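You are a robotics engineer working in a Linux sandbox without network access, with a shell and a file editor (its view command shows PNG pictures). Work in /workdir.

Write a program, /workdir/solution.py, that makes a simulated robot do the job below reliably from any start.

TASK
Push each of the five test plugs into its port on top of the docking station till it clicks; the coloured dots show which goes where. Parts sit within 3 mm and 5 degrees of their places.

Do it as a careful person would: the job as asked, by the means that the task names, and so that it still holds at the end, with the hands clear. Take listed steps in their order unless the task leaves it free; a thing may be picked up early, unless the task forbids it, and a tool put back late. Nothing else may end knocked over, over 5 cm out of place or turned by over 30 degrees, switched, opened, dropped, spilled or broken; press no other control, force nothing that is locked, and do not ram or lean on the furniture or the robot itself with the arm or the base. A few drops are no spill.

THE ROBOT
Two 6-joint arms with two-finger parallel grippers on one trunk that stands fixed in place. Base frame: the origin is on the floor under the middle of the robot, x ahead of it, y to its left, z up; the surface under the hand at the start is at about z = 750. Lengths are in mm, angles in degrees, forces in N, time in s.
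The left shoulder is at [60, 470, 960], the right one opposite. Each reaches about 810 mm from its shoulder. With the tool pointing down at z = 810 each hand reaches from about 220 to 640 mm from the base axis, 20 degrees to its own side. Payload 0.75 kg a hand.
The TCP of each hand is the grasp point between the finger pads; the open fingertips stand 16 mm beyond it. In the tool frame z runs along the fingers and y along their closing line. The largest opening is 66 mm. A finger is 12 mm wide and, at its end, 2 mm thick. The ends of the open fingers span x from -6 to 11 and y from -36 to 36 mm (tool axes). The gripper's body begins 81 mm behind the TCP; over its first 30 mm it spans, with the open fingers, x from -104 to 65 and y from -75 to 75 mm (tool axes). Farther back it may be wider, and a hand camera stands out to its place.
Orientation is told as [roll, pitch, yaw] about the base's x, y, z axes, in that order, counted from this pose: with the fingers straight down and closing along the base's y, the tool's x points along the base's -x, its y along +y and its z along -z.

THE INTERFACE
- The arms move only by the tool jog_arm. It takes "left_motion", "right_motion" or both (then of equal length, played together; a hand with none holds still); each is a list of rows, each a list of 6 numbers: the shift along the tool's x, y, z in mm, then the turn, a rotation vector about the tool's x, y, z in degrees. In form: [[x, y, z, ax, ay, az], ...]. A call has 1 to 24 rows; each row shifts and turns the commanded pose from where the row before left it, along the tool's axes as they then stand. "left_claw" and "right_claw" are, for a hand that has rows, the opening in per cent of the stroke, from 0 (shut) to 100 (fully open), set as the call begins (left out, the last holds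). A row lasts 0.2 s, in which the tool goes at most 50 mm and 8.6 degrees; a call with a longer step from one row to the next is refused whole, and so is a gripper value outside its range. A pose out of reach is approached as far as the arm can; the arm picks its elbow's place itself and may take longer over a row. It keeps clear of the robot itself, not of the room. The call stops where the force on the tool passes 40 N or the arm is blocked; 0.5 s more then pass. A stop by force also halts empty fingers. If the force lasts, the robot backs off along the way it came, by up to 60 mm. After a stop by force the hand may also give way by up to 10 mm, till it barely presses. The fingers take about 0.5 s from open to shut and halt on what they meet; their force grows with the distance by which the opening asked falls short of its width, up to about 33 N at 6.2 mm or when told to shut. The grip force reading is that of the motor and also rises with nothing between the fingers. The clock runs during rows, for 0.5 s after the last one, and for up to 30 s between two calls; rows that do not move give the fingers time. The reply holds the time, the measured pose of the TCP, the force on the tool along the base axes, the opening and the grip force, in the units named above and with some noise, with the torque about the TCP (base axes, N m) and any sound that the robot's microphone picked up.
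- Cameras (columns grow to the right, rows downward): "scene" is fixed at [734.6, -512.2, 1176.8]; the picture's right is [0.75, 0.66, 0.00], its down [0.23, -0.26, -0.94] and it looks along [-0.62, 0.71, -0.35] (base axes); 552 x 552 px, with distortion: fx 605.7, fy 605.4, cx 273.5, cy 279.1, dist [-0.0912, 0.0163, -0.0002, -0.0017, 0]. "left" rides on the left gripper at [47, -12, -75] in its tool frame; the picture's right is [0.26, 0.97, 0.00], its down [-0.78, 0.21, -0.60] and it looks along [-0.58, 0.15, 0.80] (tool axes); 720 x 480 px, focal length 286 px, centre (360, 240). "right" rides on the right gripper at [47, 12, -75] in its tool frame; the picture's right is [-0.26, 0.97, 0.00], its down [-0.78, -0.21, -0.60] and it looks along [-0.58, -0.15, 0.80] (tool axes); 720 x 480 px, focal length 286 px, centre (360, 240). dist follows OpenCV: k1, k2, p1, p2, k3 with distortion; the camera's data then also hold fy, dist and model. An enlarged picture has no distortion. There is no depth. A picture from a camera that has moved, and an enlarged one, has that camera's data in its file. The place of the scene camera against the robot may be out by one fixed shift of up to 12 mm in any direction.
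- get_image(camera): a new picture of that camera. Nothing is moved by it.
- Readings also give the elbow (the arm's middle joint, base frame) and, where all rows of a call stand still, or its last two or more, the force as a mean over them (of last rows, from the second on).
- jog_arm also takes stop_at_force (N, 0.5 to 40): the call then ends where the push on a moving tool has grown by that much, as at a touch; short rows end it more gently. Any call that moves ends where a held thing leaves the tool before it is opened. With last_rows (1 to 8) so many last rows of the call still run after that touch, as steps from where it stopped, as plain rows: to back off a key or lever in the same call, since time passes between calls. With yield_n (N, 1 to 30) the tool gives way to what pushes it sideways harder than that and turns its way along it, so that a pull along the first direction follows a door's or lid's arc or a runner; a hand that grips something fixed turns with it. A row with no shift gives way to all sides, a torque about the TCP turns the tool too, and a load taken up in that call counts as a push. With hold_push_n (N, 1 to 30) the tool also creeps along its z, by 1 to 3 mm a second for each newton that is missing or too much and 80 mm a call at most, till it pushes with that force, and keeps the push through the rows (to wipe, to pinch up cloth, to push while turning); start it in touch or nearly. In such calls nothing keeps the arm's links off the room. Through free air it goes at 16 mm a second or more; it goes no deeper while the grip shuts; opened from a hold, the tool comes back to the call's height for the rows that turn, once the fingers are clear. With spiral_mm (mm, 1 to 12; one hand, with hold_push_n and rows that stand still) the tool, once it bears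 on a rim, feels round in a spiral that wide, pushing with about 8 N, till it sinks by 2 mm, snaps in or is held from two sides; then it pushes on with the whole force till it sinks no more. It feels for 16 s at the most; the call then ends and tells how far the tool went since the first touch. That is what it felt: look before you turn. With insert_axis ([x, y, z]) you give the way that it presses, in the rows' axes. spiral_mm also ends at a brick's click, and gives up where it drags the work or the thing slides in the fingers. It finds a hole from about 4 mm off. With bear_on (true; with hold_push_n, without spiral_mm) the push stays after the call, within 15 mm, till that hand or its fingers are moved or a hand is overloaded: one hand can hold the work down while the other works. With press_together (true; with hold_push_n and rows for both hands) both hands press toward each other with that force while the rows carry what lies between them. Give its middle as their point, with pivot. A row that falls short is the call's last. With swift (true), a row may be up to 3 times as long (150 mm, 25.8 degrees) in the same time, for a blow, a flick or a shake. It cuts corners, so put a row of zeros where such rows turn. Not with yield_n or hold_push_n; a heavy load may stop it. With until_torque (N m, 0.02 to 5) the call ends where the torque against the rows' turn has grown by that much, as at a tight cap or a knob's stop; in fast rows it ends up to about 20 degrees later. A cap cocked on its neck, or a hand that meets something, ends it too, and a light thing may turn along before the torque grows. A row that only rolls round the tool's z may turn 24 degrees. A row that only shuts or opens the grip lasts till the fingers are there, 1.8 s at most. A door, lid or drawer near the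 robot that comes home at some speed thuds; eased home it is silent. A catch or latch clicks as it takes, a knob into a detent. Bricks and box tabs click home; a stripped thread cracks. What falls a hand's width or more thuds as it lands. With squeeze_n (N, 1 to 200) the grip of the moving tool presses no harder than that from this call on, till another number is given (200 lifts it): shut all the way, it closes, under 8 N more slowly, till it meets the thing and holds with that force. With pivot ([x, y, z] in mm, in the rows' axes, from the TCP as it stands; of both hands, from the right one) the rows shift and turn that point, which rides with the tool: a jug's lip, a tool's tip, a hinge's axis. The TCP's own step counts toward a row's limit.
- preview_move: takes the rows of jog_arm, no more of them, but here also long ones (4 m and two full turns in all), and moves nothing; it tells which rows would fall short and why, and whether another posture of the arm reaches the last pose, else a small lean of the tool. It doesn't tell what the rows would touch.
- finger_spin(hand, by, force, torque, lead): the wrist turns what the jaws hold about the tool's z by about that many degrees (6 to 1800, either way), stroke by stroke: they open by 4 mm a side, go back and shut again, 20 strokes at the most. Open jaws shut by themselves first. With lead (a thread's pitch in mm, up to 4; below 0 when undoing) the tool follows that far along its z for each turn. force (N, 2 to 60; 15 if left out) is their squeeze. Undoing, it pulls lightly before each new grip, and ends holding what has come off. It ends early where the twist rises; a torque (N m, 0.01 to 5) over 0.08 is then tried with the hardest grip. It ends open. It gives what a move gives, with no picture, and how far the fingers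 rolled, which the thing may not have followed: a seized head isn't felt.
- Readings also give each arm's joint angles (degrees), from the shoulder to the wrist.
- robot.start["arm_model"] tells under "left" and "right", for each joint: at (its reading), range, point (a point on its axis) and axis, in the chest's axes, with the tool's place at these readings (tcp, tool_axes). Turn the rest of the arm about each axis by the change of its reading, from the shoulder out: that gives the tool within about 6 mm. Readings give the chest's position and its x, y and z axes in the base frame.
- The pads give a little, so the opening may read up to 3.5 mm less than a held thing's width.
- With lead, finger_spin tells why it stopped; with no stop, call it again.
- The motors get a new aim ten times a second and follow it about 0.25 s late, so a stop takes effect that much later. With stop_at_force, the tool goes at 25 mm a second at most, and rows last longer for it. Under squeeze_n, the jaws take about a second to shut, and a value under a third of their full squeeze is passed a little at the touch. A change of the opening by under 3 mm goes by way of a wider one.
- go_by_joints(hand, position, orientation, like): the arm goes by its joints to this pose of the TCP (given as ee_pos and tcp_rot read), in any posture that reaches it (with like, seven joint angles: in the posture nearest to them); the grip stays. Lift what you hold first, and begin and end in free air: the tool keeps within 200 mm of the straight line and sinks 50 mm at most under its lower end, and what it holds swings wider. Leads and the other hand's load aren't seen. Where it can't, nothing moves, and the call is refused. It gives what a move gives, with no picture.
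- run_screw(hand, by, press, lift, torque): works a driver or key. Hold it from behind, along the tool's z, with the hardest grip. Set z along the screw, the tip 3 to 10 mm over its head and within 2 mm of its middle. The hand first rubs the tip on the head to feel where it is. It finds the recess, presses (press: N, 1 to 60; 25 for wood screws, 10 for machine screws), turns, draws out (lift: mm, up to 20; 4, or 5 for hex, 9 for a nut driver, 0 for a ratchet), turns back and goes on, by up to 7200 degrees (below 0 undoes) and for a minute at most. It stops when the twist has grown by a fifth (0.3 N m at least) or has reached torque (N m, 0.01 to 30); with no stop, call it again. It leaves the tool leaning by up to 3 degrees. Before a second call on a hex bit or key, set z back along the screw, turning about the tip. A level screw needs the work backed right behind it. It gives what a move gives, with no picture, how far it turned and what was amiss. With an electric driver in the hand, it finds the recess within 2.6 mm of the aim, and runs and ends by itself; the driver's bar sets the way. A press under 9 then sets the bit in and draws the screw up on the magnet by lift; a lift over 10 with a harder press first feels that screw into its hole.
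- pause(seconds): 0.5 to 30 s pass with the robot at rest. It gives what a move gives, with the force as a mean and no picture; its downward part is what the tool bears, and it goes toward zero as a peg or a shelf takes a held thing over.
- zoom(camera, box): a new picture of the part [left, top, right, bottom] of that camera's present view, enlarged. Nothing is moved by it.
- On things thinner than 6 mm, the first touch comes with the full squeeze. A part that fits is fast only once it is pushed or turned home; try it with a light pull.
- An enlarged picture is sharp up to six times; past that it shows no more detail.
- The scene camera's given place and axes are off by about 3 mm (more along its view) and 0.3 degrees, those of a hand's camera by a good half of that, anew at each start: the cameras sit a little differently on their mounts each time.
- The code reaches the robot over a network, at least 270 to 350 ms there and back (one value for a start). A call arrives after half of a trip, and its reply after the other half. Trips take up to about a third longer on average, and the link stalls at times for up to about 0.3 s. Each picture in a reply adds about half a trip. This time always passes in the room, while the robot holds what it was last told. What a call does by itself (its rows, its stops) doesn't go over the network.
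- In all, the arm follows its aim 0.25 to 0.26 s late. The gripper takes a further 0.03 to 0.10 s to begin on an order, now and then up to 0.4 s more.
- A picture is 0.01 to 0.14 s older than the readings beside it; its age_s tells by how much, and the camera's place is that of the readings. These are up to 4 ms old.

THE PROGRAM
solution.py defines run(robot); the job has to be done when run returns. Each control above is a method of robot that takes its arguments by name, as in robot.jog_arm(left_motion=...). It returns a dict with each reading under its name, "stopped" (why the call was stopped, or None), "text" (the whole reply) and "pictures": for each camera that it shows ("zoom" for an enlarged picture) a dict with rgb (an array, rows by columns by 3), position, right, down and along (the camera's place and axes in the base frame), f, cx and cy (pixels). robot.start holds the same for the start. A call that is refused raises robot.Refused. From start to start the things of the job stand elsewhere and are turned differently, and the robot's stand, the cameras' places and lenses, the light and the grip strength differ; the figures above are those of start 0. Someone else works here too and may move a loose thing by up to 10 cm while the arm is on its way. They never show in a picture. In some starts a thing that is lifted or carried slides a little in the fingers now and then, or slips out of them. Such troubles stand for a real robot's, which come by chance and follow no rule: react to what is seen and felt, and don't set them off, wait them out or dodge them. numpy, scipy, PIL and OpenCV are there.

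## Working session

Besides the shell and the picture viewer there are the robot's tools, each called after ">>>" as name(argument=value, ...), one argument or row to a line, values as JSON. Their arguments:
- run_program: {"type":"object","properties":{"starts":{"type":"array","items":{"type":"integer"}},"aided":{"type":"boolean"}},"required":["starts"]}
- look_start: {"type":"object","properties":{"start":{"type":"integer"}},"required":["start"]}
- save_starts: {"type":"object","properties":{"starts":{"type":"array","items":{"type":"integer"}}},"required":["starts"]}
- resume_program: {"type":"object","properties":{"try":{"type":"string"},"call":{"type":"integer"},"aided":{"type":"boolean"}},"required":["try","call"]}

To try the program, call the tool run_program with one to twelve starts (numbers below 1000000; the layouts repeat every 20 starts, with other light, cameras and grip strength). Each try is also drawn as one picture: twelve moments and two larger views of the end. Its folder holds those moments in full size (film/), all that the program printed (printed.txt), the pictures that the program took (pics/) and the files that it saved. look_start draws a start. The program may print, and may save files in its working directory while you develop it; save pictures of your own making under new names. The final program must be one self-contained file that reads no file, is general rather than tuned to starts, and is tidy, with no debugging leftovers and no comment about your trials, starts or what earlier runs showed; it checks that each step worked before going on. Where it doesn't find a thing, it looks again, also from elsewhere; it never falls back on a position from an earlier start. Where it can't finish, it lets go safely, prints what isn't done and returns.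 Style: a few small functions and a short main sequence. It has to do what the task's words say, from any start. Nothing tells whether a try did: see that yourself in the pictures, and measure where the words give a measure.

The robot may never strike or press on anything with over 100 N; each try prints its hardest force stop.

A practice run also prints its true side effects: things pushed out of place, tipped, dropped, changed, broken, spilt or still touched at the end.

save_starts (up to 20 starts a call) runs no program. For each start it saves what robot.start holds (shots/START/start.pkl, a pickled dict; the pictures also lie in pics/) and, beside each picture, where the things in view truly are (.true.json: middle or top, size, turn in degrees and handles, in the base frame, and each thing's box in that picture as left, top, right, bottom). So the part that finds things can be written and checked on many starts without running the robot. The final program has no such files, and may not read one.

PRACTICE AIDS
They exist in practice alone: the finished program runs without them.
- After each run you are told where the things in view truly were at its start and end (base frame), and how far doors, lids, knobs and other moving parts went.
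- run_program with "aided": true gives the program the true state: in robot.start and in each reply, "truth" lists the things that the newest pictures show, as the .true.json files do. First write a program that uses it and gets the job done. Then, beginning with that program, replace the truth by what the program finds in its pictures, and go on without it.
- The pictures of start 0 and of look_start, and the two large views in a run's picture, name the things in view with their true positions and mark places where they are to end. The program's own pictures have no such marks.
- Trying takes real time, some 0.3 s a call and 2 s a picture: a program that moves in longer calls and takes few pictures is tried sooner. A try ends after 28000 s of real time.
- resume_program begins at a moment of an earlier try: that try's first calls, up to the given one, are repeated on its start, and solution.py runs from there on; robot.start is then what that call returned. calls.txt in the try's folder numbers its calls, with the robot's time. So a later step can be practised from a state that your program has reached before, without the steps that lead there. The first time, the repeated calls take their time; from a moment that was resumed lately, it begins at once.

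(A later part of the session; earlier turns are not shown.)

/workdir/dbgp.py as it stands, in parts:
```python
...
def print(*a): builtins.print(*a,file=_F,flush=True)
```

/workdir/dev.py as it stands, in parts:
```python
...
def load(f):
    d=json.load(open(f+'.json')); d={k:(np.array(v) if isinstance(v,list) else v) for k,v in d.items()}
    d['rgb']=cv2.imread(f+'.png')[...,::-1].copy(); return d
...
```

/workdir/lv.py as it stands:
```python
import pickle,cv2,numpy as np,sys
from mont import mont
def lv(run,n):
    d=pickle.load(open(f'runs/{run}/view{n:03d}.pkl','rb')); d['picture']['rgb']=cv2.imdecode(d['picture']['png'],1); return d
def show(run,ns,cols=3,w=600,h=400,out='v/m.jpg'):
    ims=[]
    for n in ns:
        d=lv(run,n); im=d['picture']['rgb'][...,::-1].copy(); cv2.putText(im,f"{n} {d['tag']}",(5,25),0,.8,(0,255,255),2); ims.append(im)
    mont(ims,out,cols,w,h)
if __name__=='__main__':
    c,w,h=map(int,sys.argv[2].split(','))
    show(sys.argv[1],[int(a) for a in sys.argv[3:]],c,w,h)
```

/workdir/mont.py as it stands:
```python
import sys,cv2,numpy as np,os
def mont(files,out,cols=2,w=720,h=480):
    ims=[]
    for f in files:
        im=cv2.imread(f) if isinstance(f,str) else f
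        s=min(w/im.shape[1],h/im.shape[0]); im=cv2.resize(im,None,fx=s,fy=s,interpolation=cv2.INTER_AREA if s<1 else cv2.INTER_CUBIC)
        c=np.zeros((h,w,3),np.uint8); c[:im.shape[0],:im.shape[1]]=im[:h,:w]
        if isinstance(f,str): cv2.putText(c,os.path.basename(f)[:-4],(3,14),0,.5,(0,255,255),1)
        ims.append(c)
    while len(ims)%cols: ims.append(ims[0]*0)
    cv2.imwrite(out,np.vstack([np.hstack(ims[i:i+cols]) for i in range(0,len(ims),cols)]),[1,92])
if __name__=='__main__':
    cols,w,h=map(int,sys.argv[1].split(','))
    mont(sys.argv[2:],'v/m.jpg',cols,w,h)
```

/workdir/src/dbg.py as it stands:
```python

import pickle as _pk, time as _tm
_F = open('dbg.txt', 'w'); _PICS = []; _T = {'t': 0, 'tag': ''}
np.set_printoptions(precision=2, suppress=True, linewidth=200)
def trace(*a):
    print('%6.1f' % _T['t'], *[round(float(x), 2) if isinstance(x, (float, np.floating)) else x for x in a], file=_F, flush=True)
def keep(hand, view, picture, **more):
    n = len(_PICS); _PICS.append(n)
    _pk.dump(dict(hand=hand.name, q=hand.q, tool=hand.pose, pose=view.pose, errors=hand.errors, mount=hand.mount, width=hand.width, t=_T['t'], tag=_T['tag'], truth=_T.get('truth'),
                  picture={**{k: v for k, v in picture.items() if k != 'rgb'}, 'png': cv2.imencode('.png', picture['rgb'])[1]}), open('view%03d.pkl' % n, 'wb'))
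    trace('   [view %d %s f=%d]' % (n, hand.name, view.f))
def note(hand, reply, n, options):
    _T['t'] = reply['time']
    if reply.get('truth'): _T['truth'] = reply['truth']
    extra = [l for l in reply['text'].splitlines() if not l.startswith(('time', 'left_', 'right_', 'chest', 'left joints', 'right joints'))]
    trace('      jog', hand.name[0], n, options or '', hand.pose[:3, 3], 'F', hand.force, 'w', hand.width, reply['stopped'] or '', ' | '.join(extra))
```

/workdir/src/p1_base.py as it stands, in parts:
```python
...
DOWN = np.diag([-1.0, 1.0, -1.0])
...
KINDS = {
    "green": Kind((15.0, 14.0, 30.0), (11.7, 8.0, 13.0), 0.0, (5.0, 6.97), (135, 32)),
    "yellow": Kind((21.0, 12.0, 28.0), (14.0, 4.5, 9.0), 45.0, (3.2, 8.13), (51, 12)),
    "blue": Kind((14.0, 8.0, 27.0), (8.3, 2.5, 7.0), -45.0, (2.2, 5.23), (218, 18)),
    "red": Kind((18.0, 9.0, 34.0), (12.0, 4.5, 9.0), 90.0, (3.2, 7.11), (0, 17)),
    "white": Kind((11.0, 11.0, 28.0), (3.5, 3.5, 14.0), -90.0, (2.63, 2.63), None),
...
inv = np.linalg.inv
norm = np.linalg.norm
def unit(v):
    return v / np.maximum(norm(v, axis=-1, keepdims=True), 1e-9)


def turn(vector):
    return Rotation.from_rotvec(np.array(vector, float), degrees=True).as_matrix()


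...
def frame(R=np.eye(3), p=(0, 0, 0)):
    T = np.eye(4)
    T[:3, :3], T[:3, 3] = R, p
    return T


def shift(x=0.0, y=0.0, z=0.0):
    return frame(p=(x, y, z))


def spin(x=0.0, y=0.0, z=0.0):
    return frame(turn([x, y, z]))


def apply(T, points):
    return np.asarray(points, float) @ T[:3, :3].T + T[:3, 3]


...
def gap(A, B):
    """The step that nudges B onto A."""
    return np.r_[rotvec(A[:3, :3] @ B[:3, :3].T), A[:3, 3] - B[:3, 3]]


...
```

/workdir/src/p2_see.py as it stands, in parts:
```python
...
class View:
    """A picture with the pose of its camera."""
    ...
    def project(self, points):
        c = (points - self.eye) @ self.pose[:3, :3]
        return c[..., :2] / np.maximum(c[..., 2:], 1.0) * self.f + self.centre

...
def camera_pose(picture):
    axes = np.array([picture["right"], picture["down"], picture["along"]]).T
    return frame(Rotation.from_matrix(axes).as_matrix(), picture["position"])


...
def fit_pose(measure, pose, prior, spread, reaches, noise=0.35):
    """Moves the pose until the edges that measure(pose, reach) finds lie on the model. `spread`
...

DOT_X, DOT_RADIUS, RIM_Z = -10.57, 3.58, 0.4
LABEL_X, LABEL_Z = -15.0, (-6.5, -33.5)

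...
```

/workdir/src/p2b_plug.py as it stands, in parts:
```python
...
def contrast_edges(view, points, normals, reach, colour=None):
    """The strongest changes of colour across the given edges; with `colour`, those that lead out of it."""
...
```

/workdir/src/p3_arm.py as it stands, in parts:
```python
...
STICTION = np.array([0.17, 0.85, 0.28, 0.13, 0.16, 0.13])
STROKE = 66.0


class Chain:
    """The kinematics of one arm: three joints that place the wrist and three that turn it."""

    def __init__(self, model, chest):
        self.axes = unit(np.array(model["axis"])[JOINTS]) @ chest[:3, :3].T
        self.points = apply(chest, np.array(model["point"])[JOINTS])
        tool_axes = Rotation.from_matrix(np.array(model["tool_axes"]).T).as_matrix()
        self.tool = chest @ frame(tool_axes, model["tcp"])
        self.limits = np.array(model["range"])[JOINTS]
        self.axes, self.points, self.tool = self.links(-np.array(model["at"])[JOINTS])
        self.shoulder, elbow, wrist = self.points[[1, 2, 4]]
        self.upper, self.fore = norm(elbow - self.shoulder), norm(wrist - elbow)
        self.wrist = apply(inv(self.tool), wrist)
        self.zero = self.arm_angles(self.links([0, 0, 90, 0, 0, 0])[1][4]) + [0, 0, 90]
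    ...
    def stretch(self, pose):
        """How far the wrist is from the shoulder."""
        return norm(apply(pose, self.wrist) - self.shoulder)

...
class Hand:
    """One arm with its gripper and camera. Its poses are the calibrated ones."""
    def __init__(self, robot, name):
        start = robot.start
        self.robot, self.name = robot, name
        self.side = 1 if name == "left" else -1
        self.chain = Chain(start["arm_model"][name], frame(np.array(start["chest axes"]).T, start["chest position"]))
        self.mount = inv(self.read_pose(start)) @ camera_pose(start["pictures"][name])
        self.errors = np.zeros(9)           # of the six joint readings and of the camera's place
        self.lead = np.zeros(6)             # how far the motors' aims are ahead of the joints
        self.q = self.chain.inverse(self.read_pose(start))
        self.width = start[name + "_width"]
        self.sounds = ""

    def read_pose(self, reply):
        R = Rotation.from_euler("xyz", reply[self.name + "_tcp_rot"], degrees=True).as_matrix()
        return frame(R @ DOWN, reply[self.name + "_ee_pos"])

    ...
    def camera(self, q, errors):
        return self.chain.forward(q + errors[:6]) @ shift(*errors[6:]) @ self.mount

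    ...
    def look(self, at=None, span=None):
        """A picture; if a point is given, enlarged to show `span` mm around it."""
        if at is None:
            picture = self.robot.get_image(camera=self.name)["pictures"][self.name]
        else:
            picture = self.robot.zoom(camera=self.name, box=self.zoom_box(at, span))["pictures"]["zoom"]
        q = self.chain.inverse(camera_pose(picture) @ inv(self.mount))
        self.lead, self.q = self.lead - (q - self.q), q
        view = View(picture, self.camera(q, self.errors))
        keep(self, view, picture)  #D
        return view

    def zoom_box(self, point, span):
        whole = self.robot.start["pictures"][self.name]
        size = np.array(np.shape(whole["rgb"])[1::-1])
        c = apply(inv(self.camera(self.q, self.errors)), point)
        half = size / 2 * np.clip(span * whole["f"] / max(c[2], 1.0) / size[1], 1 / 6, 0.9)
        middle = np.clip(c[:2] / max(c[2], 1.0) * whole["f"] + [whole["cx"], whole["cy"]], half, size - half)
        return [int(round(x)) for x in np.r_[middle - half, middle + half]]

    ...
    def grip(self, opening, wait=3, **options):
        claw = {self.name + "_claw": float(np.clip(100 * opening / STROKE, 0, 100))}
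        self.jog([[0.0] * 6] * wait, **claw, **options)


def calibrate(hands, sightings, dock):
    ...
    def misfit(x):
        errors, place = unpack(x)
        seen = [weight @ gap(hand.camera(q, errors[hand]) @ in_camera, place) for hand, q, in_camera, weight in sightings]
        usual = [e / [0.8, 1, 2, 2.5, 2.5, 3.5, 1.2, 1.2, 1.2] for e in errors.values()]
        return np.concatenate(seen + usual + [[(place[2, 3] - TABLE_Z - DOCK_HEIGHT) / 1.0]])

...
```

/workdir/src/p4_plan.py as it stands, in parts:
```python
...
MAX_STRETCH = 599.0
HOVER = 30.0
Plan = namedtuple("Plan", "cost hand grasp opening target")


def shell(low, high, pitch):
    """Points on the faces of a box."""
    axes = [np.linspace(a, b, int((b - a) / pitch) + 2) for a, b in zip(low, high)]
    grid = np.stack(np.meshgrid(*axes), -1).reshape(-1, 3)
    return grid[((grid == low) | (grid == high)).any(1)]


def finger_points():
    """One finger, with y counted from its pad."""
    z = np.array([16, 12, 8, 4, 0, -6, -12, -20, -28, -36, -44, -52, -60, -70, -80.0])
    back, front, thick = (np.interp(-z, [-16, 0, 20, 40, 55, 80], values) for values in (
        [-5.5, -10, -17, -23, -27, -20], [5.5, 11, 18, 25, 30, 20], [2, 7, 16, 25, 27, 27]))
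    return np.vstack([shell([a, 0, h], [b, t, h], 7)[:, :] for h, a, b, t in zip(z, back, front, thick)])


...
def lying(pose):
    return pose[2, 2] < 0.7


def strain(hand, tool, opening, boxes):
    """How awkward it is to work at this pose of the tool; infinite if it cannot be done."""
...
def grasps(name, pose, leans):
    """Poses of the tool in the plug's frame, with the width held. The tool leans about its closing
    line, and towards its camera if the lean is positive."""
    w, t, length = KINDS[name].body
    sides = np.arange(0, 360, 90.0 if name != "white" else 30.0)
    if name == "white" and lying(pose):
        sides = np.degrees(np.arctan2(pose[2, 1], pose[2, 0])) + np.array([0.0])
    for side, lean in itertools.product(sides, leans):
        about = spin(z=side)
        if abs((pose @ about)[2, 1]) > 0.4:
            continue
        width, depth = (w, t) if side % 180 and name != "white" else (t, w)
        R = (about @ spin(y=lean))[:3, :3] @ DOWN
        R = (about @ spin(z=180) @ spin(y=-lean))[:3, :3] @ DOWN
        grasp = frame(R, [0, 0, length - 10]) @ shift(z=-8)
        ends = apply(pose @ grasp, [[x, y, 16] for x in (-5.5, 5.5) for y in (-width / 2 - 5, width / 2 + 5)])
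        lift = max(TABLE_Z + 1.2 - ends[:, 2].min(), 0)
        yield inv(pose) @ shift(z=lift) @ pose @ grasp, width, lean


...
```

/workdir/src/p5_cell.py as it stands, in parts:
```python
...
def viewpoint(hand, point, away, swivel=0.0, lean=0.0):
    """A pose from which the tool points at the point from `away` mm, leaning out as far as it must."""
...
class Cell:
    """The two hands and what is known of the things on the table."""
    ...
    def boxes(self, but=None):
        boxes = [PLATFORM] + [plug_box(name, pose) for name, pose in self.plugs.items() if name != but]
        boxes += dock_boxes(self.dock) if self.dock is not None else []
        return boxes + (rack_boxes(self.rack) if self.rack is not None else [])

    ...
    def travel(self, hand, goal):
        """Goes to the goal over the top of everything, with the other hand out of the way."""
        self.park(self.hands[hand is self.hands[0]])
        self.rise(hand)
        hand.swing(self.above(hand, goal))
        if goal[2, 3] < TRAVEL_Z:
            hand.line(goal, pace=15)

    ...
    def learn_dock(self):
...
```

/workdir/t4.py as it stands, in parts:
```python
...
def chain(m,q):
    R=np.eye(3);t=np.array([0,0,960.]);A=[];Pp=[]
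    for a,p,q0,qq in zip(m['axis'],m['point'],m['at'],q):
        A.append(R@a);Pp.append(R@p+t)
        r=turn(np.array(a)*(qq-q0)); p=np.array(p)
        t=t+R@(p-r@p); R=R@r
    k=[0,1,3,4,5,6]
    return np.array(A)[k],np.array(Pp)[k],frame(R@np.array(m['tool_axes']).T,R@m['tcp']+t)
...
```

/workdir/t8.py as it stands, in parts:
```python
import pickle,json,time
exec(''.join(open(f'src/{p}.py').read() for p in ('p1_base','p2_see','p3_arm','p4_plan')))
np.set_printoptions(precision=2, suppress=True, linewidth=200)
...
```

View /workdir/v/m.jpg

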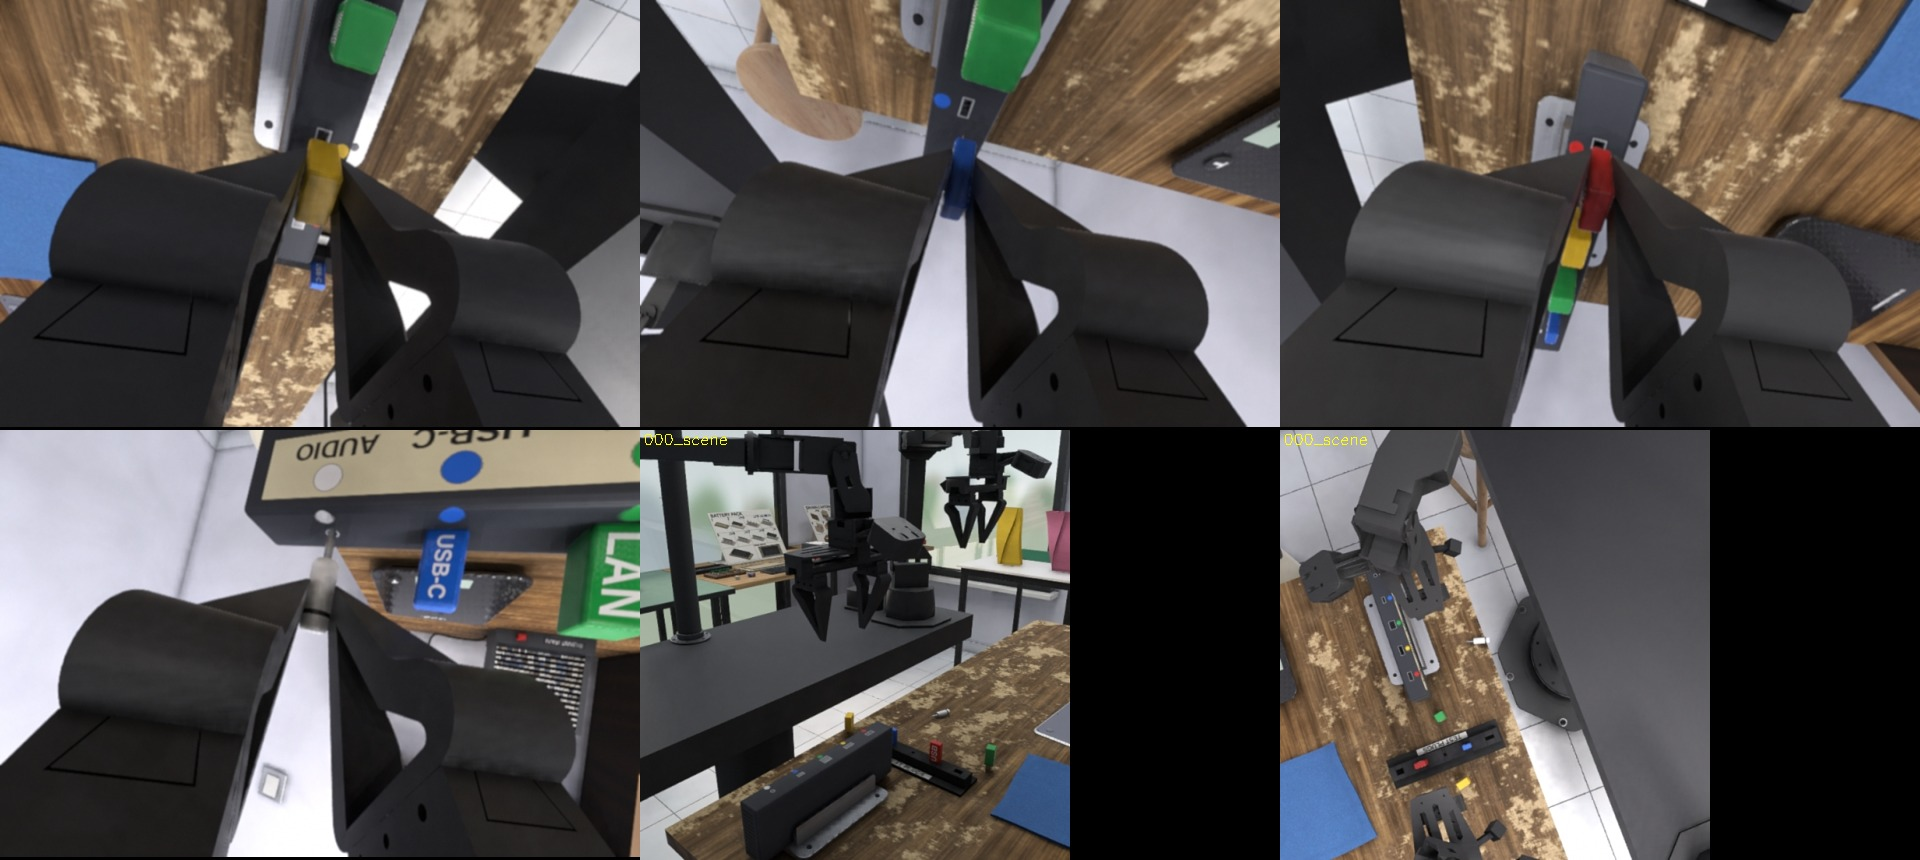

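```bash
cd /workdir; python3 - <<'EOF'
s=open('src/p2_see.py').read()
s=s.replace("DOT_X, DOT_RADIUS, RIM_Z = -10.57, 3.58, 0.4\nLABEL_X, LABEL_Z = -15.0, (-6.5, -33.5)","DOT_X, DOT_RADIUS, RIM_Z = -10.64, 3.64, 0.34\nLABEL_X, LABEL_Z = -15.3, (-5.5, -32.5)")
open('src/p2_see.py','w').write(s)

s=open('src/p3_arm.py').read()
s=s.replace('''STROKE = 66.0
''','''STROKE = 66.0
# The outline of an open finger as its camera sees it, in the tool's axes with y counted from the pad.
FINGER_EDGES = [((10.3, -0.3, 15.4), (-0.7, -0.25, 15.5)), ((-0.7, -0.25, 15.5), (-11.5, 2.8, -14.0)),
                ((8.8, 2.8, 15.7), (14.3, 17.3, -14.0))]


def finger_edges(view, tool, width, reach):
    points, normals = [], []
    for side, ends in itertools.product((1, -1), FINGER_EDGES):
        a, b, inside = apply(tool, (np.array([*ends, (2, 4, 0)]) + [0, width / 2, 0]) * [1, side, 1])
        n = unit(np.cross(a - view.eye, b - view.eye))
        points += list(a + (b - a) * np.linspace(0.12, 0.88, 14)[:, None])
        normals += [n * np.sign((a - inside) @ n)] * 14
    dark = np.clip((0.4 - view.hsv[..., 1]) / 0.15, 0, 1) * np.clip((0.5 - view.hsv[..., 2]) / 0.15, 0, 1)
    return contrast_edges(view, np.array(points), np.array(normals), reach, dark)
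''')
s=s.replace('''        self.mount = inv(self.read_pose(start)) @ camera_pose(start["pictures"][name])
''','''        self.mount = self.stated_mount = inv(self.read_pose(start)) @ camera_pose(start["pictures"][name])
''')
s=s.replace("camera_pose(picture) @ inv(self.mount))","camera_pose(picture) @ inv(self.stated_mount))")
s=s.replace('''    def zoom_box(self''','''    def find_fingers(self):
        """Corrects the camera's place on the hand from where it sees the open fingers."""
        view = self.look(apply(self.pose, [0, 0, 5]), 90)
        tool, count, _ = fit_pose(lambda T, reach: finger_edges(view, T, self.width, reach), self.pose, self.pose,
                                  (0.15, 0.15, 0.15, 1.7, 1.3, 1.9), (3, 2, 1.5, 1, 0.7, 0.5), 0.5)
        trace('fingers', self.name, count, gap(inv(tool) @ view.pose, self.mount))  #D
        if count >= 40:
            self.mount = inv(tool) @ view.pose
        return count >= 40

    def zoom_box(self''')
s=s.replace("e / [0.8, 1, 2, 2.5, 2.5, 3.5, 1.2, 1.2, 1.2]","e / [1.5, 1.2, 2, 3, 2.5, 3.5, 0.4, 0.4, 0.4]")
open('src/p3_arm.py','w').write(s)

s=open('src/p4_plan.py').read()
s=s.replace('''    back, front, thick = (np.interp(-z, [-16, 0, 20, 40, 55, 80], values) for values in (
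        [-5.5, -10, -17, -23, -27, -20], [5.5, 11, 18, 25, 30, 20], [2, 7, 16, 25, 27, 27]))
    return np.vstack([shell([a, 0, h], [b, t, h], 7)[:, :] for h, a, b, t in zip(z, back, front, thick)])''','''    back, front, thick = (np.interp(-z, [-16, 0, 14, 40, 55, 80], values) for values in (
        [-1, -6.5, -11.5, -21, -27, -20], [10.5, 12.5, 15, 23, 30, 20], [2.8, 10.5, 17, 26, 27, 27]))
    return np.vstack([shell([a, 0, h], [b, t, h], 7) for h, a, b, t in zip(z, back, front, thick)])''')
s=s.replace('''        R = (about @ spin(y=lean))[:3, :3] @ DOWN
''','')
s=s.replace("@ shift(z=-8)\n","@ shift(*-PAD)\n").replace("for x in (-5.5, 5.5) for y","for x in (-1, 10.5) for y").replace("TABLE_Z + 1.2 - ends","TABLE_Z + 1.0 - ends")
s=s.replace("HOVER = 30.0\n","HOVER = 30.0\nPAD = np.array([3.5, 0.0, 7.0])\n")
open('src/p4_plan.py','w').write(s)
EOF
cat > e5.py <<'EOF'

def true_pose(t):
    name=t['name'].split()[0]; k=KINDS[name]
    R=turn([0,0,t['yaw']])@turn([t['tilt'],0,0])
    return name,frame(R,t['centre'])@shift(z=-(k.body[2]-k.tip[2])/2)
def run(robot):
    th=robot.start['truth']; _T['truth']=th; cell=Cell(robot); left,right=cell.hands
    _T['tag']='fingers'
    for h in cell.hands: h.find_fingers()
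    _T['tag']='dock'
    cell.learn_dock()
    d=[t for t in th if 'dock' in t['name']][0]; M=cell.dock@inv(shift(*d['centre'][:2],836))
    trace('M',gap(M@shift(*d['centre']),shift(*d['centre'])))
    _pk.dump(dict(M=M,dock=cell.dock,truth=th),open('meta.pkl','wb'))
    cell.plugs={n:M@p for n,p in (true_pose(t) for t in th if t['name'].endswith('plug'))}
    k=[t for t in th if 'rack' in t['name']][0]; cell.rack=M@shift(*k['centre'][:2],750)@spin(z=k['yaw'])
    for hand,x,y in (left,-20,270),(left,130,270),(left,130,120),(right,110,-20),(right,-40,20):
        p=apply(cell.dock,[x,y,-86]); pose=shift(*p)@frame(DOWN)@shift(z=-230)
        if hand.chain.stretch(pose)>585:
            pose=viewpoint(hand,p,230,hand.side*45)
        cell.travel(hand,pose); _T['tag']='survey'; v=hand.look()
        for n,P in cell.plugs.items():
            u=v.project(P[:3,3])
            if v.inside(u,20) and (u[1]<150 or abs(u[0]-360)<70) and norm(P[:3,3]-v.eye)<380:
                _T['tag']='far '+n; hand.look(apply(P,[0,0,10]),80)
    for n in ('green','yellow','white'):
        pose=cell.plugs[n]; best=None
        for G,width,lean in grasps(n,pose,(0,20,50,55,90) if lying(pose) else (0,20)):
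            for h in cell.hands:
                c=strain(h,pose@G,width+14,cell.boxes(n))+lean/30
                if c<np.inf and (best is None or c<best[0]): best=(c,h,G,width)
        if best is None: continue
        c,h,G,width=best; _T['tag']='near '+n
        h.grip(45,1); cell.travel(h,shift(z=HOVER+8)@pose@G); h.look(apply(pose,[0,0,8]),80)
EOF
cat > mk.sh <<'EOF'
#!/bin/bash
cd /workdir
cat src/p1_base.py src/dbg.py src/p2_see.py src/p2b_plug.py src/p3_arm.py src/p4_plan.py src/p5_cell.py "$@" > solution.py && python3 -c "import ast;ast.parse(open('solution.py').read())"
EOF
chmod +x mk.sh; ./mk.sh e5.py
cat > t18.py <<'EOF'
exec(open('ld.py').read())
class Rb: pass
for s in (0,1,2,3,4,5,7,15):
    r=Rb(); r.start=pickle.load(open(f'shots/{s}/start.pkl','rb'))
    for nm in ('left','right'):
        h=Hand(r,nm); v=View(r.start['pictures'][nm],h.camera(h.q,h.errors))
        tool,count,info=fit_pose(lambda T,reach:finger_edges(v,T,h.width,reach),h.pose,h.pose,(0.15,0.15,0.15,1.7,1.3,1.9),(3,2,1.5,1,.7,.5),.5)
        print(s,nm,count,gap(inv(tool)@v.pose,h.mount)[3:]@h.mount[:3,:3])
EOF
python3 t18.py; sed -i "s/'p2_see','p3_arm'/'p2_see','p2b_plug','p3_arm'/" t8.py; python3 t8.py
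```

```text
0 left 84 [-0.84  0.42  1.2 ]
0 right 80 [ 0.27 -0.13 -0.96]
1 left 84 [1.17 0.51 0.4 ]
1 right 78 [-1.21 -0.64  2.08]
2 left 78 [-1.4   0.67 -1.59]
2 right 68 [-1.5  -1.95  1.94]
3 left 75 [-1.06 -0.01 -1.43]
3 right 70 [ 0.4  -0.02  0.53]
4 left 84 [-1.45 -1.89 -0.73]
4 right 55 [-0.72 -2.65 -1.33]
5 left 84 [1.82 1.12 0.69]
5 right 76 [0.97 0.85 2.19]
7 left 74 [-0.63  1.1  -1.04]
7 right 55 [-2.58 -1.25  3.95]
15 left 70 [ 0.11 -0.48 -1.46]
15 right 80 [-1.28  1.29  2.23]
0 g: l  38  3.0  y: r  -0  0.0  b: r  -0  0.0  r: l  20  0.6  w: none       2.5 [-0.34 -0.94]
1 g: r  10  0.2  y: r  -0  0.0  b: r  10  0.5  r: l  20  0.6  w: none       2.5 [0.89 0.45]
2 g: r  30  1.7  y: l  45  5.3  b: r  20  1.1  r: l  38  2.5  w: none       1.5 [-0.34  0.94]
3 g: l  38  3.0  y: l  50  6.4  b: r  10  0.6  r: l  20  0.6  w: none       1.7 [-0.68  0.73]
4 g: l  20  0.9  y: l  -0  0.0  b: l  30  2.0  r: l  -0  0.0  w: l  55  5.1  2.0 [-0.17 -0.98]
5 g: l  20  0.9  y: l  -0  0.0  b: l  30  2.0  r: l  -0  0.0  w: l  55  5.1  1.8 [-0.24 -0.97]
6 g: r  20  0.6  y: r  -0  1.5  b: r  10  0.2  r: r  30  1.9  w: none       1.8 [-0.42 -0.91]
7 g: l  45  6.0  y: l  30  1.5  b: none       r: l  10  0.6  w: none       2.4 [ 0.96 -0.28]
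8 g: r  45  4.5  y: l  20  1.7  b: none       r: l  10  0.6  w: none       1.0 [-0.07 -1.  ]
9 g: r  -0  0.0  y: l  30  1.5  b: r  20  1.1  r: l  20  0.6  w: none       1.9 [0.99 0.16]
10 g: r  -0  0.1  y: l  30  1.5  b: r  10  0.5  r: l  20  0.6  w: none       2.3 [-0.44  0.9 ]
11 g: l  45  4.5  y: r  20  1.0  b: none       r: l  30  1.4  w: none       1.6 [1.   0.02]
12 g: none       y: none       b: r  10  0.4  r: r  30  2.5  w: none       1.6 [-0.9  -0.44]
13 g: r  -0  0.0  y: l  38  2.4  b: r -10  2.8  r: l  30  1.4  w: none       2.3 [-0.17  0.98]
14 g: l  45  4.1  y: r  20  0.9  b: r  -0  0.0  r: l  20  0.6  w: none       2.5 [ 0.5  -0.87]
15 g: r  -0  0.0  y: r  20  3.1  b: r  -0  0.0  r: r  10  0.2  w: none       2.4 [-0.14 -0.99]
16 g: none       y: l  38  6.1  b: none       r: l  30  1.4  w: none       1.1 [-0.99 -0.12]
17 g: r  10  2.6  y: r  10  0.3  b: r  10  0.5  r: l  20  0.6  w: none       2.6 [0.95 0.31]
18 g: r  30  2.2  y: l  20  0.6  b: l  38  7.5  r: l  -0  0.1  w: none       1.6 [-1.   -0.09]
19 g: l  30  4.2  y: l  10  1.9  b: l  38  7.5  r: l  -0  0.1  w: none       2.0 [ 0.39 -0.92]
```

>>> run_program(
  starts=[3,12,15,18,7,0],
  aided=true,
)

```text
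start 3: the program ran to its end; ended at 117 s after 55 calls; force stops 0; side effects: none; picture: runs/007_start3/film.png
truly, at the start (base frame, mm): red usb test plug middle [440.0, 28.0, 784.0], turned -6.0 degrees; yellow video test plug middle [369.0, 74.0, 758.0], turned 175.0 degrees; green network test plug middle [412.0, 136.0, 771.0], turned -101.0 degrees; blue charging test plug middle [360.0, 37.0, 783.0], turned -6.0 degrees; white audio test plug middle [261.0, -16.0, 755.0], turned 43.0 degrees; test plug rack middle [400.0, 32.0, 761.0], turned -6.0 degrees; docking station middle [360.0, -145.0, 797.0], turned -90.0 degrees; microfibre cloth middle [613.0, 88.0, 753.0]; laptop bottom cover middle [610.0, 393.0, 752.0], turned -95.0 degrees; steel screw dish middle [750.0, 150.0, 765.0], turned -90.0 degrees
truly, at the end (base frame, mm): red usb test plug middle [440.0, 28.0, 784.0], turned -6.0 degrees; green network test plug middle [412.0, 136.0, 771.0], turned -101.0 degrees; white audio test plug middle [261.0, -16.0, 755.0], turned 43.0 degrees; docking station middle [360.0, -145.0, 797.0], turned -90.0 degrees; test plug rack middle [400.0, 32.0, 761.0], turned -6.0 degrees; microfibre cloth middle [613.0, 88.0, 753.0]; kitchen scale tare button middle [584.0, -240.0, 769.0], slid to -0.0 (shut 0.0, open 2.0); kitchen scale middle [670.0, -185.0, 759.0], turned -90.0 degrees; drives drawer middle [436.0, -40.0, 389.0], slid to 0.0 (shut 0.0, open 380.0)
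truly, parts that move: kitchen scale tare button slides from 0 (shut) to 2 (open) mm: -0 at the start, -0 to -0 on the way, -0 at the end; fume fan rotor turns from 0 (shut) to 360 (open) degrees: -0 at the start, -0 to -0 on the way, -0 at the end; fume fan switch slides from 0 (shut) to 12 (open) mm: 0 at the start, 0 to 0 on the way, 0 at the end; drives drawer slides from 0 (shut) to 380 (open) mm: 0 at the start, 0 to 0 on the way, 0 at the end

start 12: the program ran to its end; ended at 127 s after 57 calls; force stops 0; side effects: none; picture: runs/007_start12/film.png
truly, at the start (base frame, mm): red usb test plug middle [479.0, 27.0, 784.0], turned 6.0 degrees; yellow video test plug middle [330.0, 55.0, 760.0], turned 3.0 degrees; green network test plug middle [476.0, 108.0, 771.0], turned 30.0 degrees; blue charging test plug middle [399.0, 19.0, 783.0], turned 6.0 degrees; white audio test plug middle [284.0, -129.0, 755.0], turned 116.0 degrees; docking station middle [410.0, -195.0, 797.0], turned -90.0 degrees; test plug rack middle [439.0, 23.0, 761.0], turned 6.0 degrees; kitchen scale tare button middle [634.0, -290.0, 769.0], slid to -0.0 (shut 0.0, open 2.0); kitchen scale middle [720.0, -235.0, 759.0], turned -90.0 degrees; microfibre cloth middle [663.0, 38.0, 753.0]
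truly, at the end (base frame, mm): red usb test plug middle [479.0, 27.0, 784.0], turned 6.0 degrees; yellow video test plug middle [330.0, 55.0, 760.0], turned 3.0 degrees; green network test plug middle [476.0, 108.0, 771.0], turned 30.0 degrees; blue charging test plug middle [399.0, 19.0, 783.0], turned 6.0 degrees; white audio test plug middle [308.0, -72.0, 756.0], turned -61.0 degrees; docking station middle [410.0, -195.0, 797.0], turned -90.0 degrees; test plug rack middle [439.0, 23.0, 761.0], turned 6.0 degrees; cables drawer middle [494.0, -90.0, 497.0], slid to 0.0 (shut 0.0, open 380.0); kitchen scale tare button middle [634.0, -290.0, 769.0], slid to -0.0 (shut 0.0, open 2.0); microfibre cloth middle [663.0, 38.0, 753.0]; laptop bottom cover middle [660.0, 343.0, 752.0], turned -95.0 degrees; kitchen scale middle [720.0, -235.0, 759.0], turned -90.0 degrees
truly, parts that move: kitchen scale tare button slides from 0 (shut) to 2 (open) mm: -0 at the start, -0 to -0 on the way, -0 at the end; fume fan switch slides from 0 (shut) to 12 (open) mm: 0 at the start, 0 to 0 on the way, 0 at the end; cables drawer slides from 0 (shut) to 380 (open) mm: 0 at the start, 0 to 0 on the way, 0 at the end

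start 15: the program ran to its end; ended at 113 s after 52 calls; force stops 0; side effects: none; picture: runs/007_start15/film.png
truly, at the start (base frame, mm): red usb test plug middle [407.0, 5.0, 784.0], turned 0.0 degrees; yellow video test plug middle [361.0, -33.0, 768.0], turned 40.0 degrees; green network test plug middle [283.0, -49.0, 771.0], turned -68.0 degrees; blue charging test plug middle [327.0, 5.0, 783.0], turned 0.0 degrees; white audio test plug middle [477.0, 5.0, 755.0], turned 172.0 degrees; docking station middle [360.0, -195.0, 797.0], turned -90.0 degrees; test plug rack middle [367.0, 5.0, 761.0], turned 0.0 degrees; kitchen scale tare button middle [584.0, -290.0, 769.0], slid to -0.0 (shut 0.0, open 2.0); kitchen scale middle [670.0, -235.0, 759.0], turned -90.0 degrees
truly, at the end (base frame, mm): red usb test plug middle [407.0, 5.0, 784.0], turned 0.0 degrees; yellow video test plug middle [361.0, -33.0, 768.0], turned 40.0 degrees; green network test plug middle [283.0, -49.0, 771.0], turned -68.0 degrees; blue charging test plug middle [327.0, 5.0, 783.0], turned 0.0 degrees; white audio test plug middle [477.0, 5.0, 755.0], turned 172.0 degrees; test plug rack middle [367.0, 5.0, 761.0], turned 0.0 degrees; docking station middle [360.0, -195.0, 797.0], turned -90.0 degrees; microfibre cloth middle [613.0, 38.0, 753.0]; kitchen scale tare button middle [584.0, -290.0, 769.0], slid to -0.0 (shut 0.0, open 2.0); kitchen scale middle [670.0, -235.0, 759.0], turned -90.0 degrees; steel screw dish middle [750.0, 100.0, 765.0], turned -90.0 degrees
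truly, parts that move: kitchen scale tare button slides from 0 (shut) to 2 (open) mm: -0 at the start, -0 to -0 on the way, -0 at the end; fume fan rotor turns from 0 (shut) to 360 (open) degrees: -0 at the start, -0 to -0 on the way, -0 at the end; fume fan switch slides from 0 (shut) to 12 (open) mm: 0 at the start, 0 to 0 on the way, 0 at the end

start 18: the program ran to its end; ended at 109 s after 51 calls; force stops 0; side effects: none; picture: runs/007_start18/film.png
truly, at the start (base frame, mm): red usb test plug middle [411.0, 125.0, 784.0], turned 5.0 degrees; yellow video test plug middle [449.0, 202.0, 768.0], turned -172.0 degrees; green network test plug middle [435.0, 7.0, 771.0], turned 32.0 degrees; blue charging test plug middle [331.0, 119.0, 783.0], turned 5.0 degrees; white audio test plug middle [415.0, 27.0, 756.0], turned 95.0 degrees; docking station middle [360.0, -95.0, 797.0], turned -90.0 degrees; test plug rack middle [371.0, 122.0, 761.0], turned 5.0 degrees; kitchen scale tare button middle [584.0, -190.0, 769.0], slid to -0.0 (shut 0.0, open 2.0); kitchen scale middle [670.0, -135.0, 759.0], turned -90.0 degrees; microfibre cloth middle [613.0, 138.0, 753.0]
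truly, at the end (base frame, mm): red usb test plug middle [411.0, 125.0, 784.0], turned 5.0 degrees; yellow video test plug middle [449.0, 202.0, 768.0], turned -172.0 degrees; green network test plug middle [435.0, 7.0, 771.0], turned 32.0 degrees; white audio test plug middle [415.0, 27.0, 756.0], turned 95.0 degrees; test plug rack middle [371.0, 122.0, 761.0], turned 5.0 degrees; microfibre cloth middle [613.0, 138.0, 753.0]; laptop bottom cover middle [610.0, 443.0, 752.0], turned -95.0 degrees; steel screw dish middle [750.0, 200.0, 765.0], turned -90.0 degrees; docking station middle [360.0, -95.0, 797.0], turned -90.0 degrees; cables drawer middle [444.0, 10.0, 497.0], slid to 0.0 (shut 0.0, open 380.0); mains adapter middle [788.0, 370.0, 765.0], turned -93.0 degrees; kitchen scale middle [670.0, -135.0, 759.0], turned -90.0 degrees; kitchen scale tare button middle [584.0, -190.0, 769.0], slid to -0.0 (shut 0.0, open 2.0); fume fan switch middle [841.0, 25.0, 765.0], slid to 0.0 (shut 0.0, open 12.0); fume fan rotor middle [876.0, 60.0, 847.0], turned to -0.0 degrees (shut 0.0, open 360.0); bit holder cover middle [759.0, 523.0, 794.0], turned -90.0 degrees
truly, parts that move: kitchen scale tare button slides from 0 (shut) to 2 (open) mm: -0 at the start, -0 to -0 on the way, -0 at the end; fume fan rotor turns from 0 (shut) to 360 (open) degrees: -0 at the start, -0 to -0 on the way, -0 at the end; fume fan switch slides from 0 (shut) to 12 (open) mm: 0 at the start, 0 to 0 on the way, 0 at the end; cables drawer slides from 0 (shut) to 380 (open) mm: 0 at the start, 0 to 0 on the way, 0 at the end

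start 7: the program ran to its end; ended at 119 s after 53 calls; force stops 0; side effects: none; picture: runs/007_start7/film.png
truly, at the start (base frame, mm): red usb test plug middle [447.0, 129.0, 784.0], turned 0.0 degrees; yellow video test plug middle [394.0, 183.0, 768.0], turned -167.0 degrees; green network test plug middle [392.0, 67.0, 771.0], turned -168.0 degrees; blue charging test plug middle [367.0, 128.0, 783.0], turned 0.0 degrees; white audio test plug middle [289.0, -36.0, 755.0], turned -106.0 degrees; docking station middle [410.0, -95.0, 797.0], turned -90.0 degrees; test plug rack middle [407.0, 128.0, 761.0], turned 0.0 degrees; microfibre cloth middle [663.0, 138.0, 753.0]; kitchen scale tare button middle [634.0, -190.0, 769.0], slid to -0.0 (shut 0.0, open 2.0); laptop bottom cover middle [660.0, 443.0, 752.0], turned -95.0 degrees
truly, at the end (base frame, mm): red usb test plug middle [447.0, 129.0, 784.0], turned 0.0 degrees; yellow video test plug middle [394.0, 183.0, 768.0], turned -167.0 degrees; green network test plug middle [392.0, 67.0, 771.0], turned -168.0 degrees; blue charging test plug middle [367.0, 128.0, 783.0], turned 0.0 degrees; white audio test plug middle [289.0, -36.0, 755.0], turned -106.0 degrees; docking station middle [410.0, -95.0, 797.0], turned -90.0 degrees; test plug rack middle [407.0, 128.0, 761.0], turned 0.0 degrees; kitchen scale tare button middle [634.0, -190.0, 769.0], slid to -0.0 (shut 0.0, open 2.0); microfibre cloth middle [663.0, 138.0, 753.0]
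truly, parts that move: kitchen scale tare button slides from 0 (shut) to 2 (open) mm: -0 at the start, -0 to -0 on the way, -0 at the end; fume fan rotor turns from 0 (shut) to 360 (open) degrees: -0 at the start, -0 to -0 on the way, -0 at the end; fume fan switch slides from 0 (shut) to 12 (open) mm: 0 at the start, 0 to 0 on the way, 0 at the end

start 0: the program ran to its end; ended at 131 s after 57 calls; force stops 0; side effects: none; picture: runs/007_start0/film.png
truly, at the start (base frame, mm): red usb test plug middle [421.0, 27.0, 784.0], turned 1.0 degrees; yellow video test plug middle [241.0, 34.0, 768.0], turned -62.0 degrees; green network test plug middle [481.0, 89.0, 771.0], turned 102.0 degrees; blue charging test plug middle [341.0, 27.0, 783.0], turned 1.0 degrees; white audio test plug middle [331.0, 192.0, 755.0], turned 160.0 degrees; docking station middle [360.0, -145.0, 797.0], turned -90.0 degrees; test plug rack middle [381.0, 27.0, 761.0], turned 1.0 degrees; kitchen scale tare button middle [584.0, -240.0, 769.0], slid to -0.0 (shut 0.0, open 2.0); microfibre cloth middle [613.0, 88.0, 753.0]; kitchen scale middle [670.0, -185.0, 759.0], turned -90.0 degrees; laptop bottom cover middle [610.0, 393.0, 752.0], turned -95.0 degrees
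truly, at the end (base frame, mm): red usb test plug middle [421.0, 27.0, 784.0], turned 1.0 degrees; yellow video test plug middle [241.0, 34.0, 768.0], turned -62.0 degrees; green network test plug middle [481.0, 89.0, 771.0], turned 102.0 degrees; blue charging test plug middle [341.0, 27.0, 783.0], turned 1.0 degrees; white audio test plug middle [331.0, 192.0, 755.0], turned 160.0 degrees; test plug rack middle [381.0, 27.0, 761.0], turned 1.0 degrees; microfibre cloth middle [613.0, 88.0, 753.0]; laptop bottom cover middle [610.0, 393.0, 752.0], turned -95.0 degrees; docking station middle [360.0, -145.0, 797.0], turned -90.0 degrees; kitchen scale tare button middle [584.0, -240.0, 769.0], slid to -0.0 (shut 0.0, open 2.0); steel screw dish middle [750.0, 150.0, 765.0], turned -90.0 degrees
truly, parts that move: kitchen scale tare button slides from 0 (shut) to 2 (open) mm: -0 at the start, -0 to -0 on the way, -0 at the end; fume fan rotor turns from 0 (shut) to 360 (open) degrees: -0 at the start, -0 to -0 on the way, -0 at the end; fume fan switch slides from 0 (shut) to 12 (open) mm: 0 at the start, 0 to 0 on the way, 0 at the end
```

```bash
cd /workdir; for s in 3 12 15 18 7 0; do echo == $s; grep -E "fingers|^ *[0-9.]+ M |None" runs/007_start$s/dbg.txt | cut -c1-120; grep calibrated runs/007_start$s/dbg.txt | tail -1 | cut -c1-260; done; python3 - <<'EOF'
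from lv import *
import glob
for n in range(len(glob.glob('runs/007_start12/view*'))):
    d=lv('007_start12',n); w=[t for t in d['truth'] if t['name'].startswith('white')]
    if n>7: print(n,d['t'],d['tag'],d['hand'],d['tool'][:3,3].round(),w and w[0]['centre'])
ims=[]
for s in (3,15,18):
    for n in range(len(glob.glob(f'runs/007_start{s}/view*'))):
        d=lv(f'007_start{s}',n)
        if d['tag']=='survey': ims.append(d['picture']['rgb'][...,::-1].copy())
mont(ims,'v/m.jpg',5,400,267)
EOF
```

```text
== 3
   0.0 fingers left 76 [-0.07  0.03  0.11  0.6  -1.24 -1.27]
   0.0 fingers right 69 [-0.05 -0.01  0.04 -0.38  0.29  0.43]
  47.6 M [ 0.    0.   -0.59 -4.69 -6.73 -1.16]
  47.6 calibrated [array([ 0.34, -0.15, -0.19,  1.7 , -0.56, -1.94,  0.23, -0.14, -0.03]), array([ 0.3 , -1.16,  1.2 , -1.86,  0.97,  3.39,  0.09,  0.25, -0.32])] [ 355.31 -151.73  834.84] [ 0.    0.   -0.59] cost 9.31 7
== 12
   0.0 fingers left 64 [ 0.03  0.06  0.01 -2.33  0.43  2.78]
   0.0 fingers right 81 [-0.04 -0.01  0.12  3.18 -1.74 -1.63]
  52.5 M [ 0.    0.    0.03 -3.12 -0.49 -1.65]
  52.5 calibrated [array([-0.84, -0.15,  0.33,  1.65,  2.51,  0.97, -0.06,  0.1 ,  0.01]), array([ 0.54, -1.07,  1.13, -0.6 , -0.6 , -2.48, -0.12,  0.69, -0.44])] [ 406.88 -195.49  834.35] [0.   0.   0.03] cost 16.55 7
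== 15
   0.0 fingers left 72 [ 0.02  0.03 -0.09  1.27 -0.26 -1.11]
   0.0 fingers right 80 [ 0.03  0.01  0.03 -1.93 -1.82  0.86]
  52.8 M [ 0.    0.   -0.71 -4.58 -6.06 -1.31]
  52.8 calibrated [array([ 0.21, -0.69,  0.39,  1.68, -0.67,  0.1 ,  0.09, -0.17, -0.04]), array([ 0.39, -1.48,  1.36, -1.58,  0.48,  3.78,  0.03,  0.35, -0.37])] [ 355.42 -201.06  834.69] [ 0.    0.   -0.71] cost 10.16 7
== 18
   0.0 fingers left 77 [-0.06  0.02  0.11  0.6   1.87 -4.  ]
   0.0 fingers right 82 [ 0.01 -0.07 -0.02 -2.76 -1.78  2.53]
  45.6 M [ 0.    0.   -0.62 -6.   -5.3  -0.51]
  45.6 calibrated [array([-1.23, -1.07,  0.72,  5.2 ,  0.47,  2.81,  0.02, -0.13, -0.03]), array([-0.24, -1.33,  1.61, -0.45,  0.95, -2.42,  0.08,  0.26, -0.17])] [ 354.   -100.3   835.49] [ 0.    0.   -0.62] cost 10.14 7
== 7
   0.0 fingers left 74 [ 0.   -0.02  0.02 -0.37 -0.56 -1.72]
   0.0 fingers right 54 [-0.02  0.03  0.05 -0.71 -2.85  4.04]
  44.2 M [ 0.    0.   -0.7  -4.62 -3.95 -0.6 ]
  44.2 calibrated [array([ 1.39, -0.17, -0.24, -1.85, -0.57, -0.98,  0.13, -0.13, -0.03]), array([-0.34, -1.04,  1.18,  0.22,  1.1 , -2.16,  0.27,  0.43, -0.21])] [405.38 -98.95 835.4 ] [ 0.   0.  -0.7] cost 9.84 7
== 0
   0.0 fingers left 84 [ 0.14  0.08 -0.17 -1.26 -0.5   0.58]
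   0.0 fingers right 77 [ 0.1   0.   -0.19  0.62  0.41 -0.73]
  47.0 M [ 0.    0.    0.4   0.9   1.45 -0.91]
  47.0 calibrated [array([ 0.15, -0.58,  0.44, -1.04,  0.31,  0.11,  0.18, -0.23, -0.06]), array([ 0.32, -1.22,  1.22,  1.23, -2.26,  6.06, -0.02,  0.24, -0.23])] [ 360.9  -143.55  835.09] [0.  0.  0.4] cost 8.62 7
8 52.5 dock left [ 380. -104.  916.] [284.0, -129.0, 755.0]
9 56.6 survey left [384.  76. 979.] [284.0, -129.0, 755.0]
10 56.6 far red left [384.  76. 979.] [284.0, -129.0, 755.0]
11 56.6 far green left [385.  76. 979.] [284.0, -129.0, 755.0]
12 56.6 far blue left [385.  76. 980.] [284.0, -129.0, 755.0]
13 61.3 survey left [509.  97. 981.] [284.0, -129.0, 755.0]
14 61.3 far green left [509.  97. 981.] [284.0, -129.0, 755.0]
15 64.8 survey left [471.  -0. 947.] [284.0, -129.0, 755.0]
16 64.8 far red left [471.  -0. 947.] [284.0, -129.0, 755.0]
17 64.8 far green left [471.  -0. 947.] [284.0, -129.0, 755.0]
18 77.4 survey right [ 516. -216.  972.] [284.0, -129.0, 755.0]
19 81.5 survey right [ 367. -174.  978.] [284.0, -129.0, 755.0]
20 81.5 far blue right [ 367. -174.  978.] [284.0, -129.0, 755.0]
21 98.0 near green left [469. 106. 825.] [284.0, -129.0, 755.0]
22 109.3 near yellow left [327.  41. 813.] [284.0, -129.0, 755.0]
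23 126.0 near white right [ 297. -121.  805.] [303.0, -101.0, 756.0]
```

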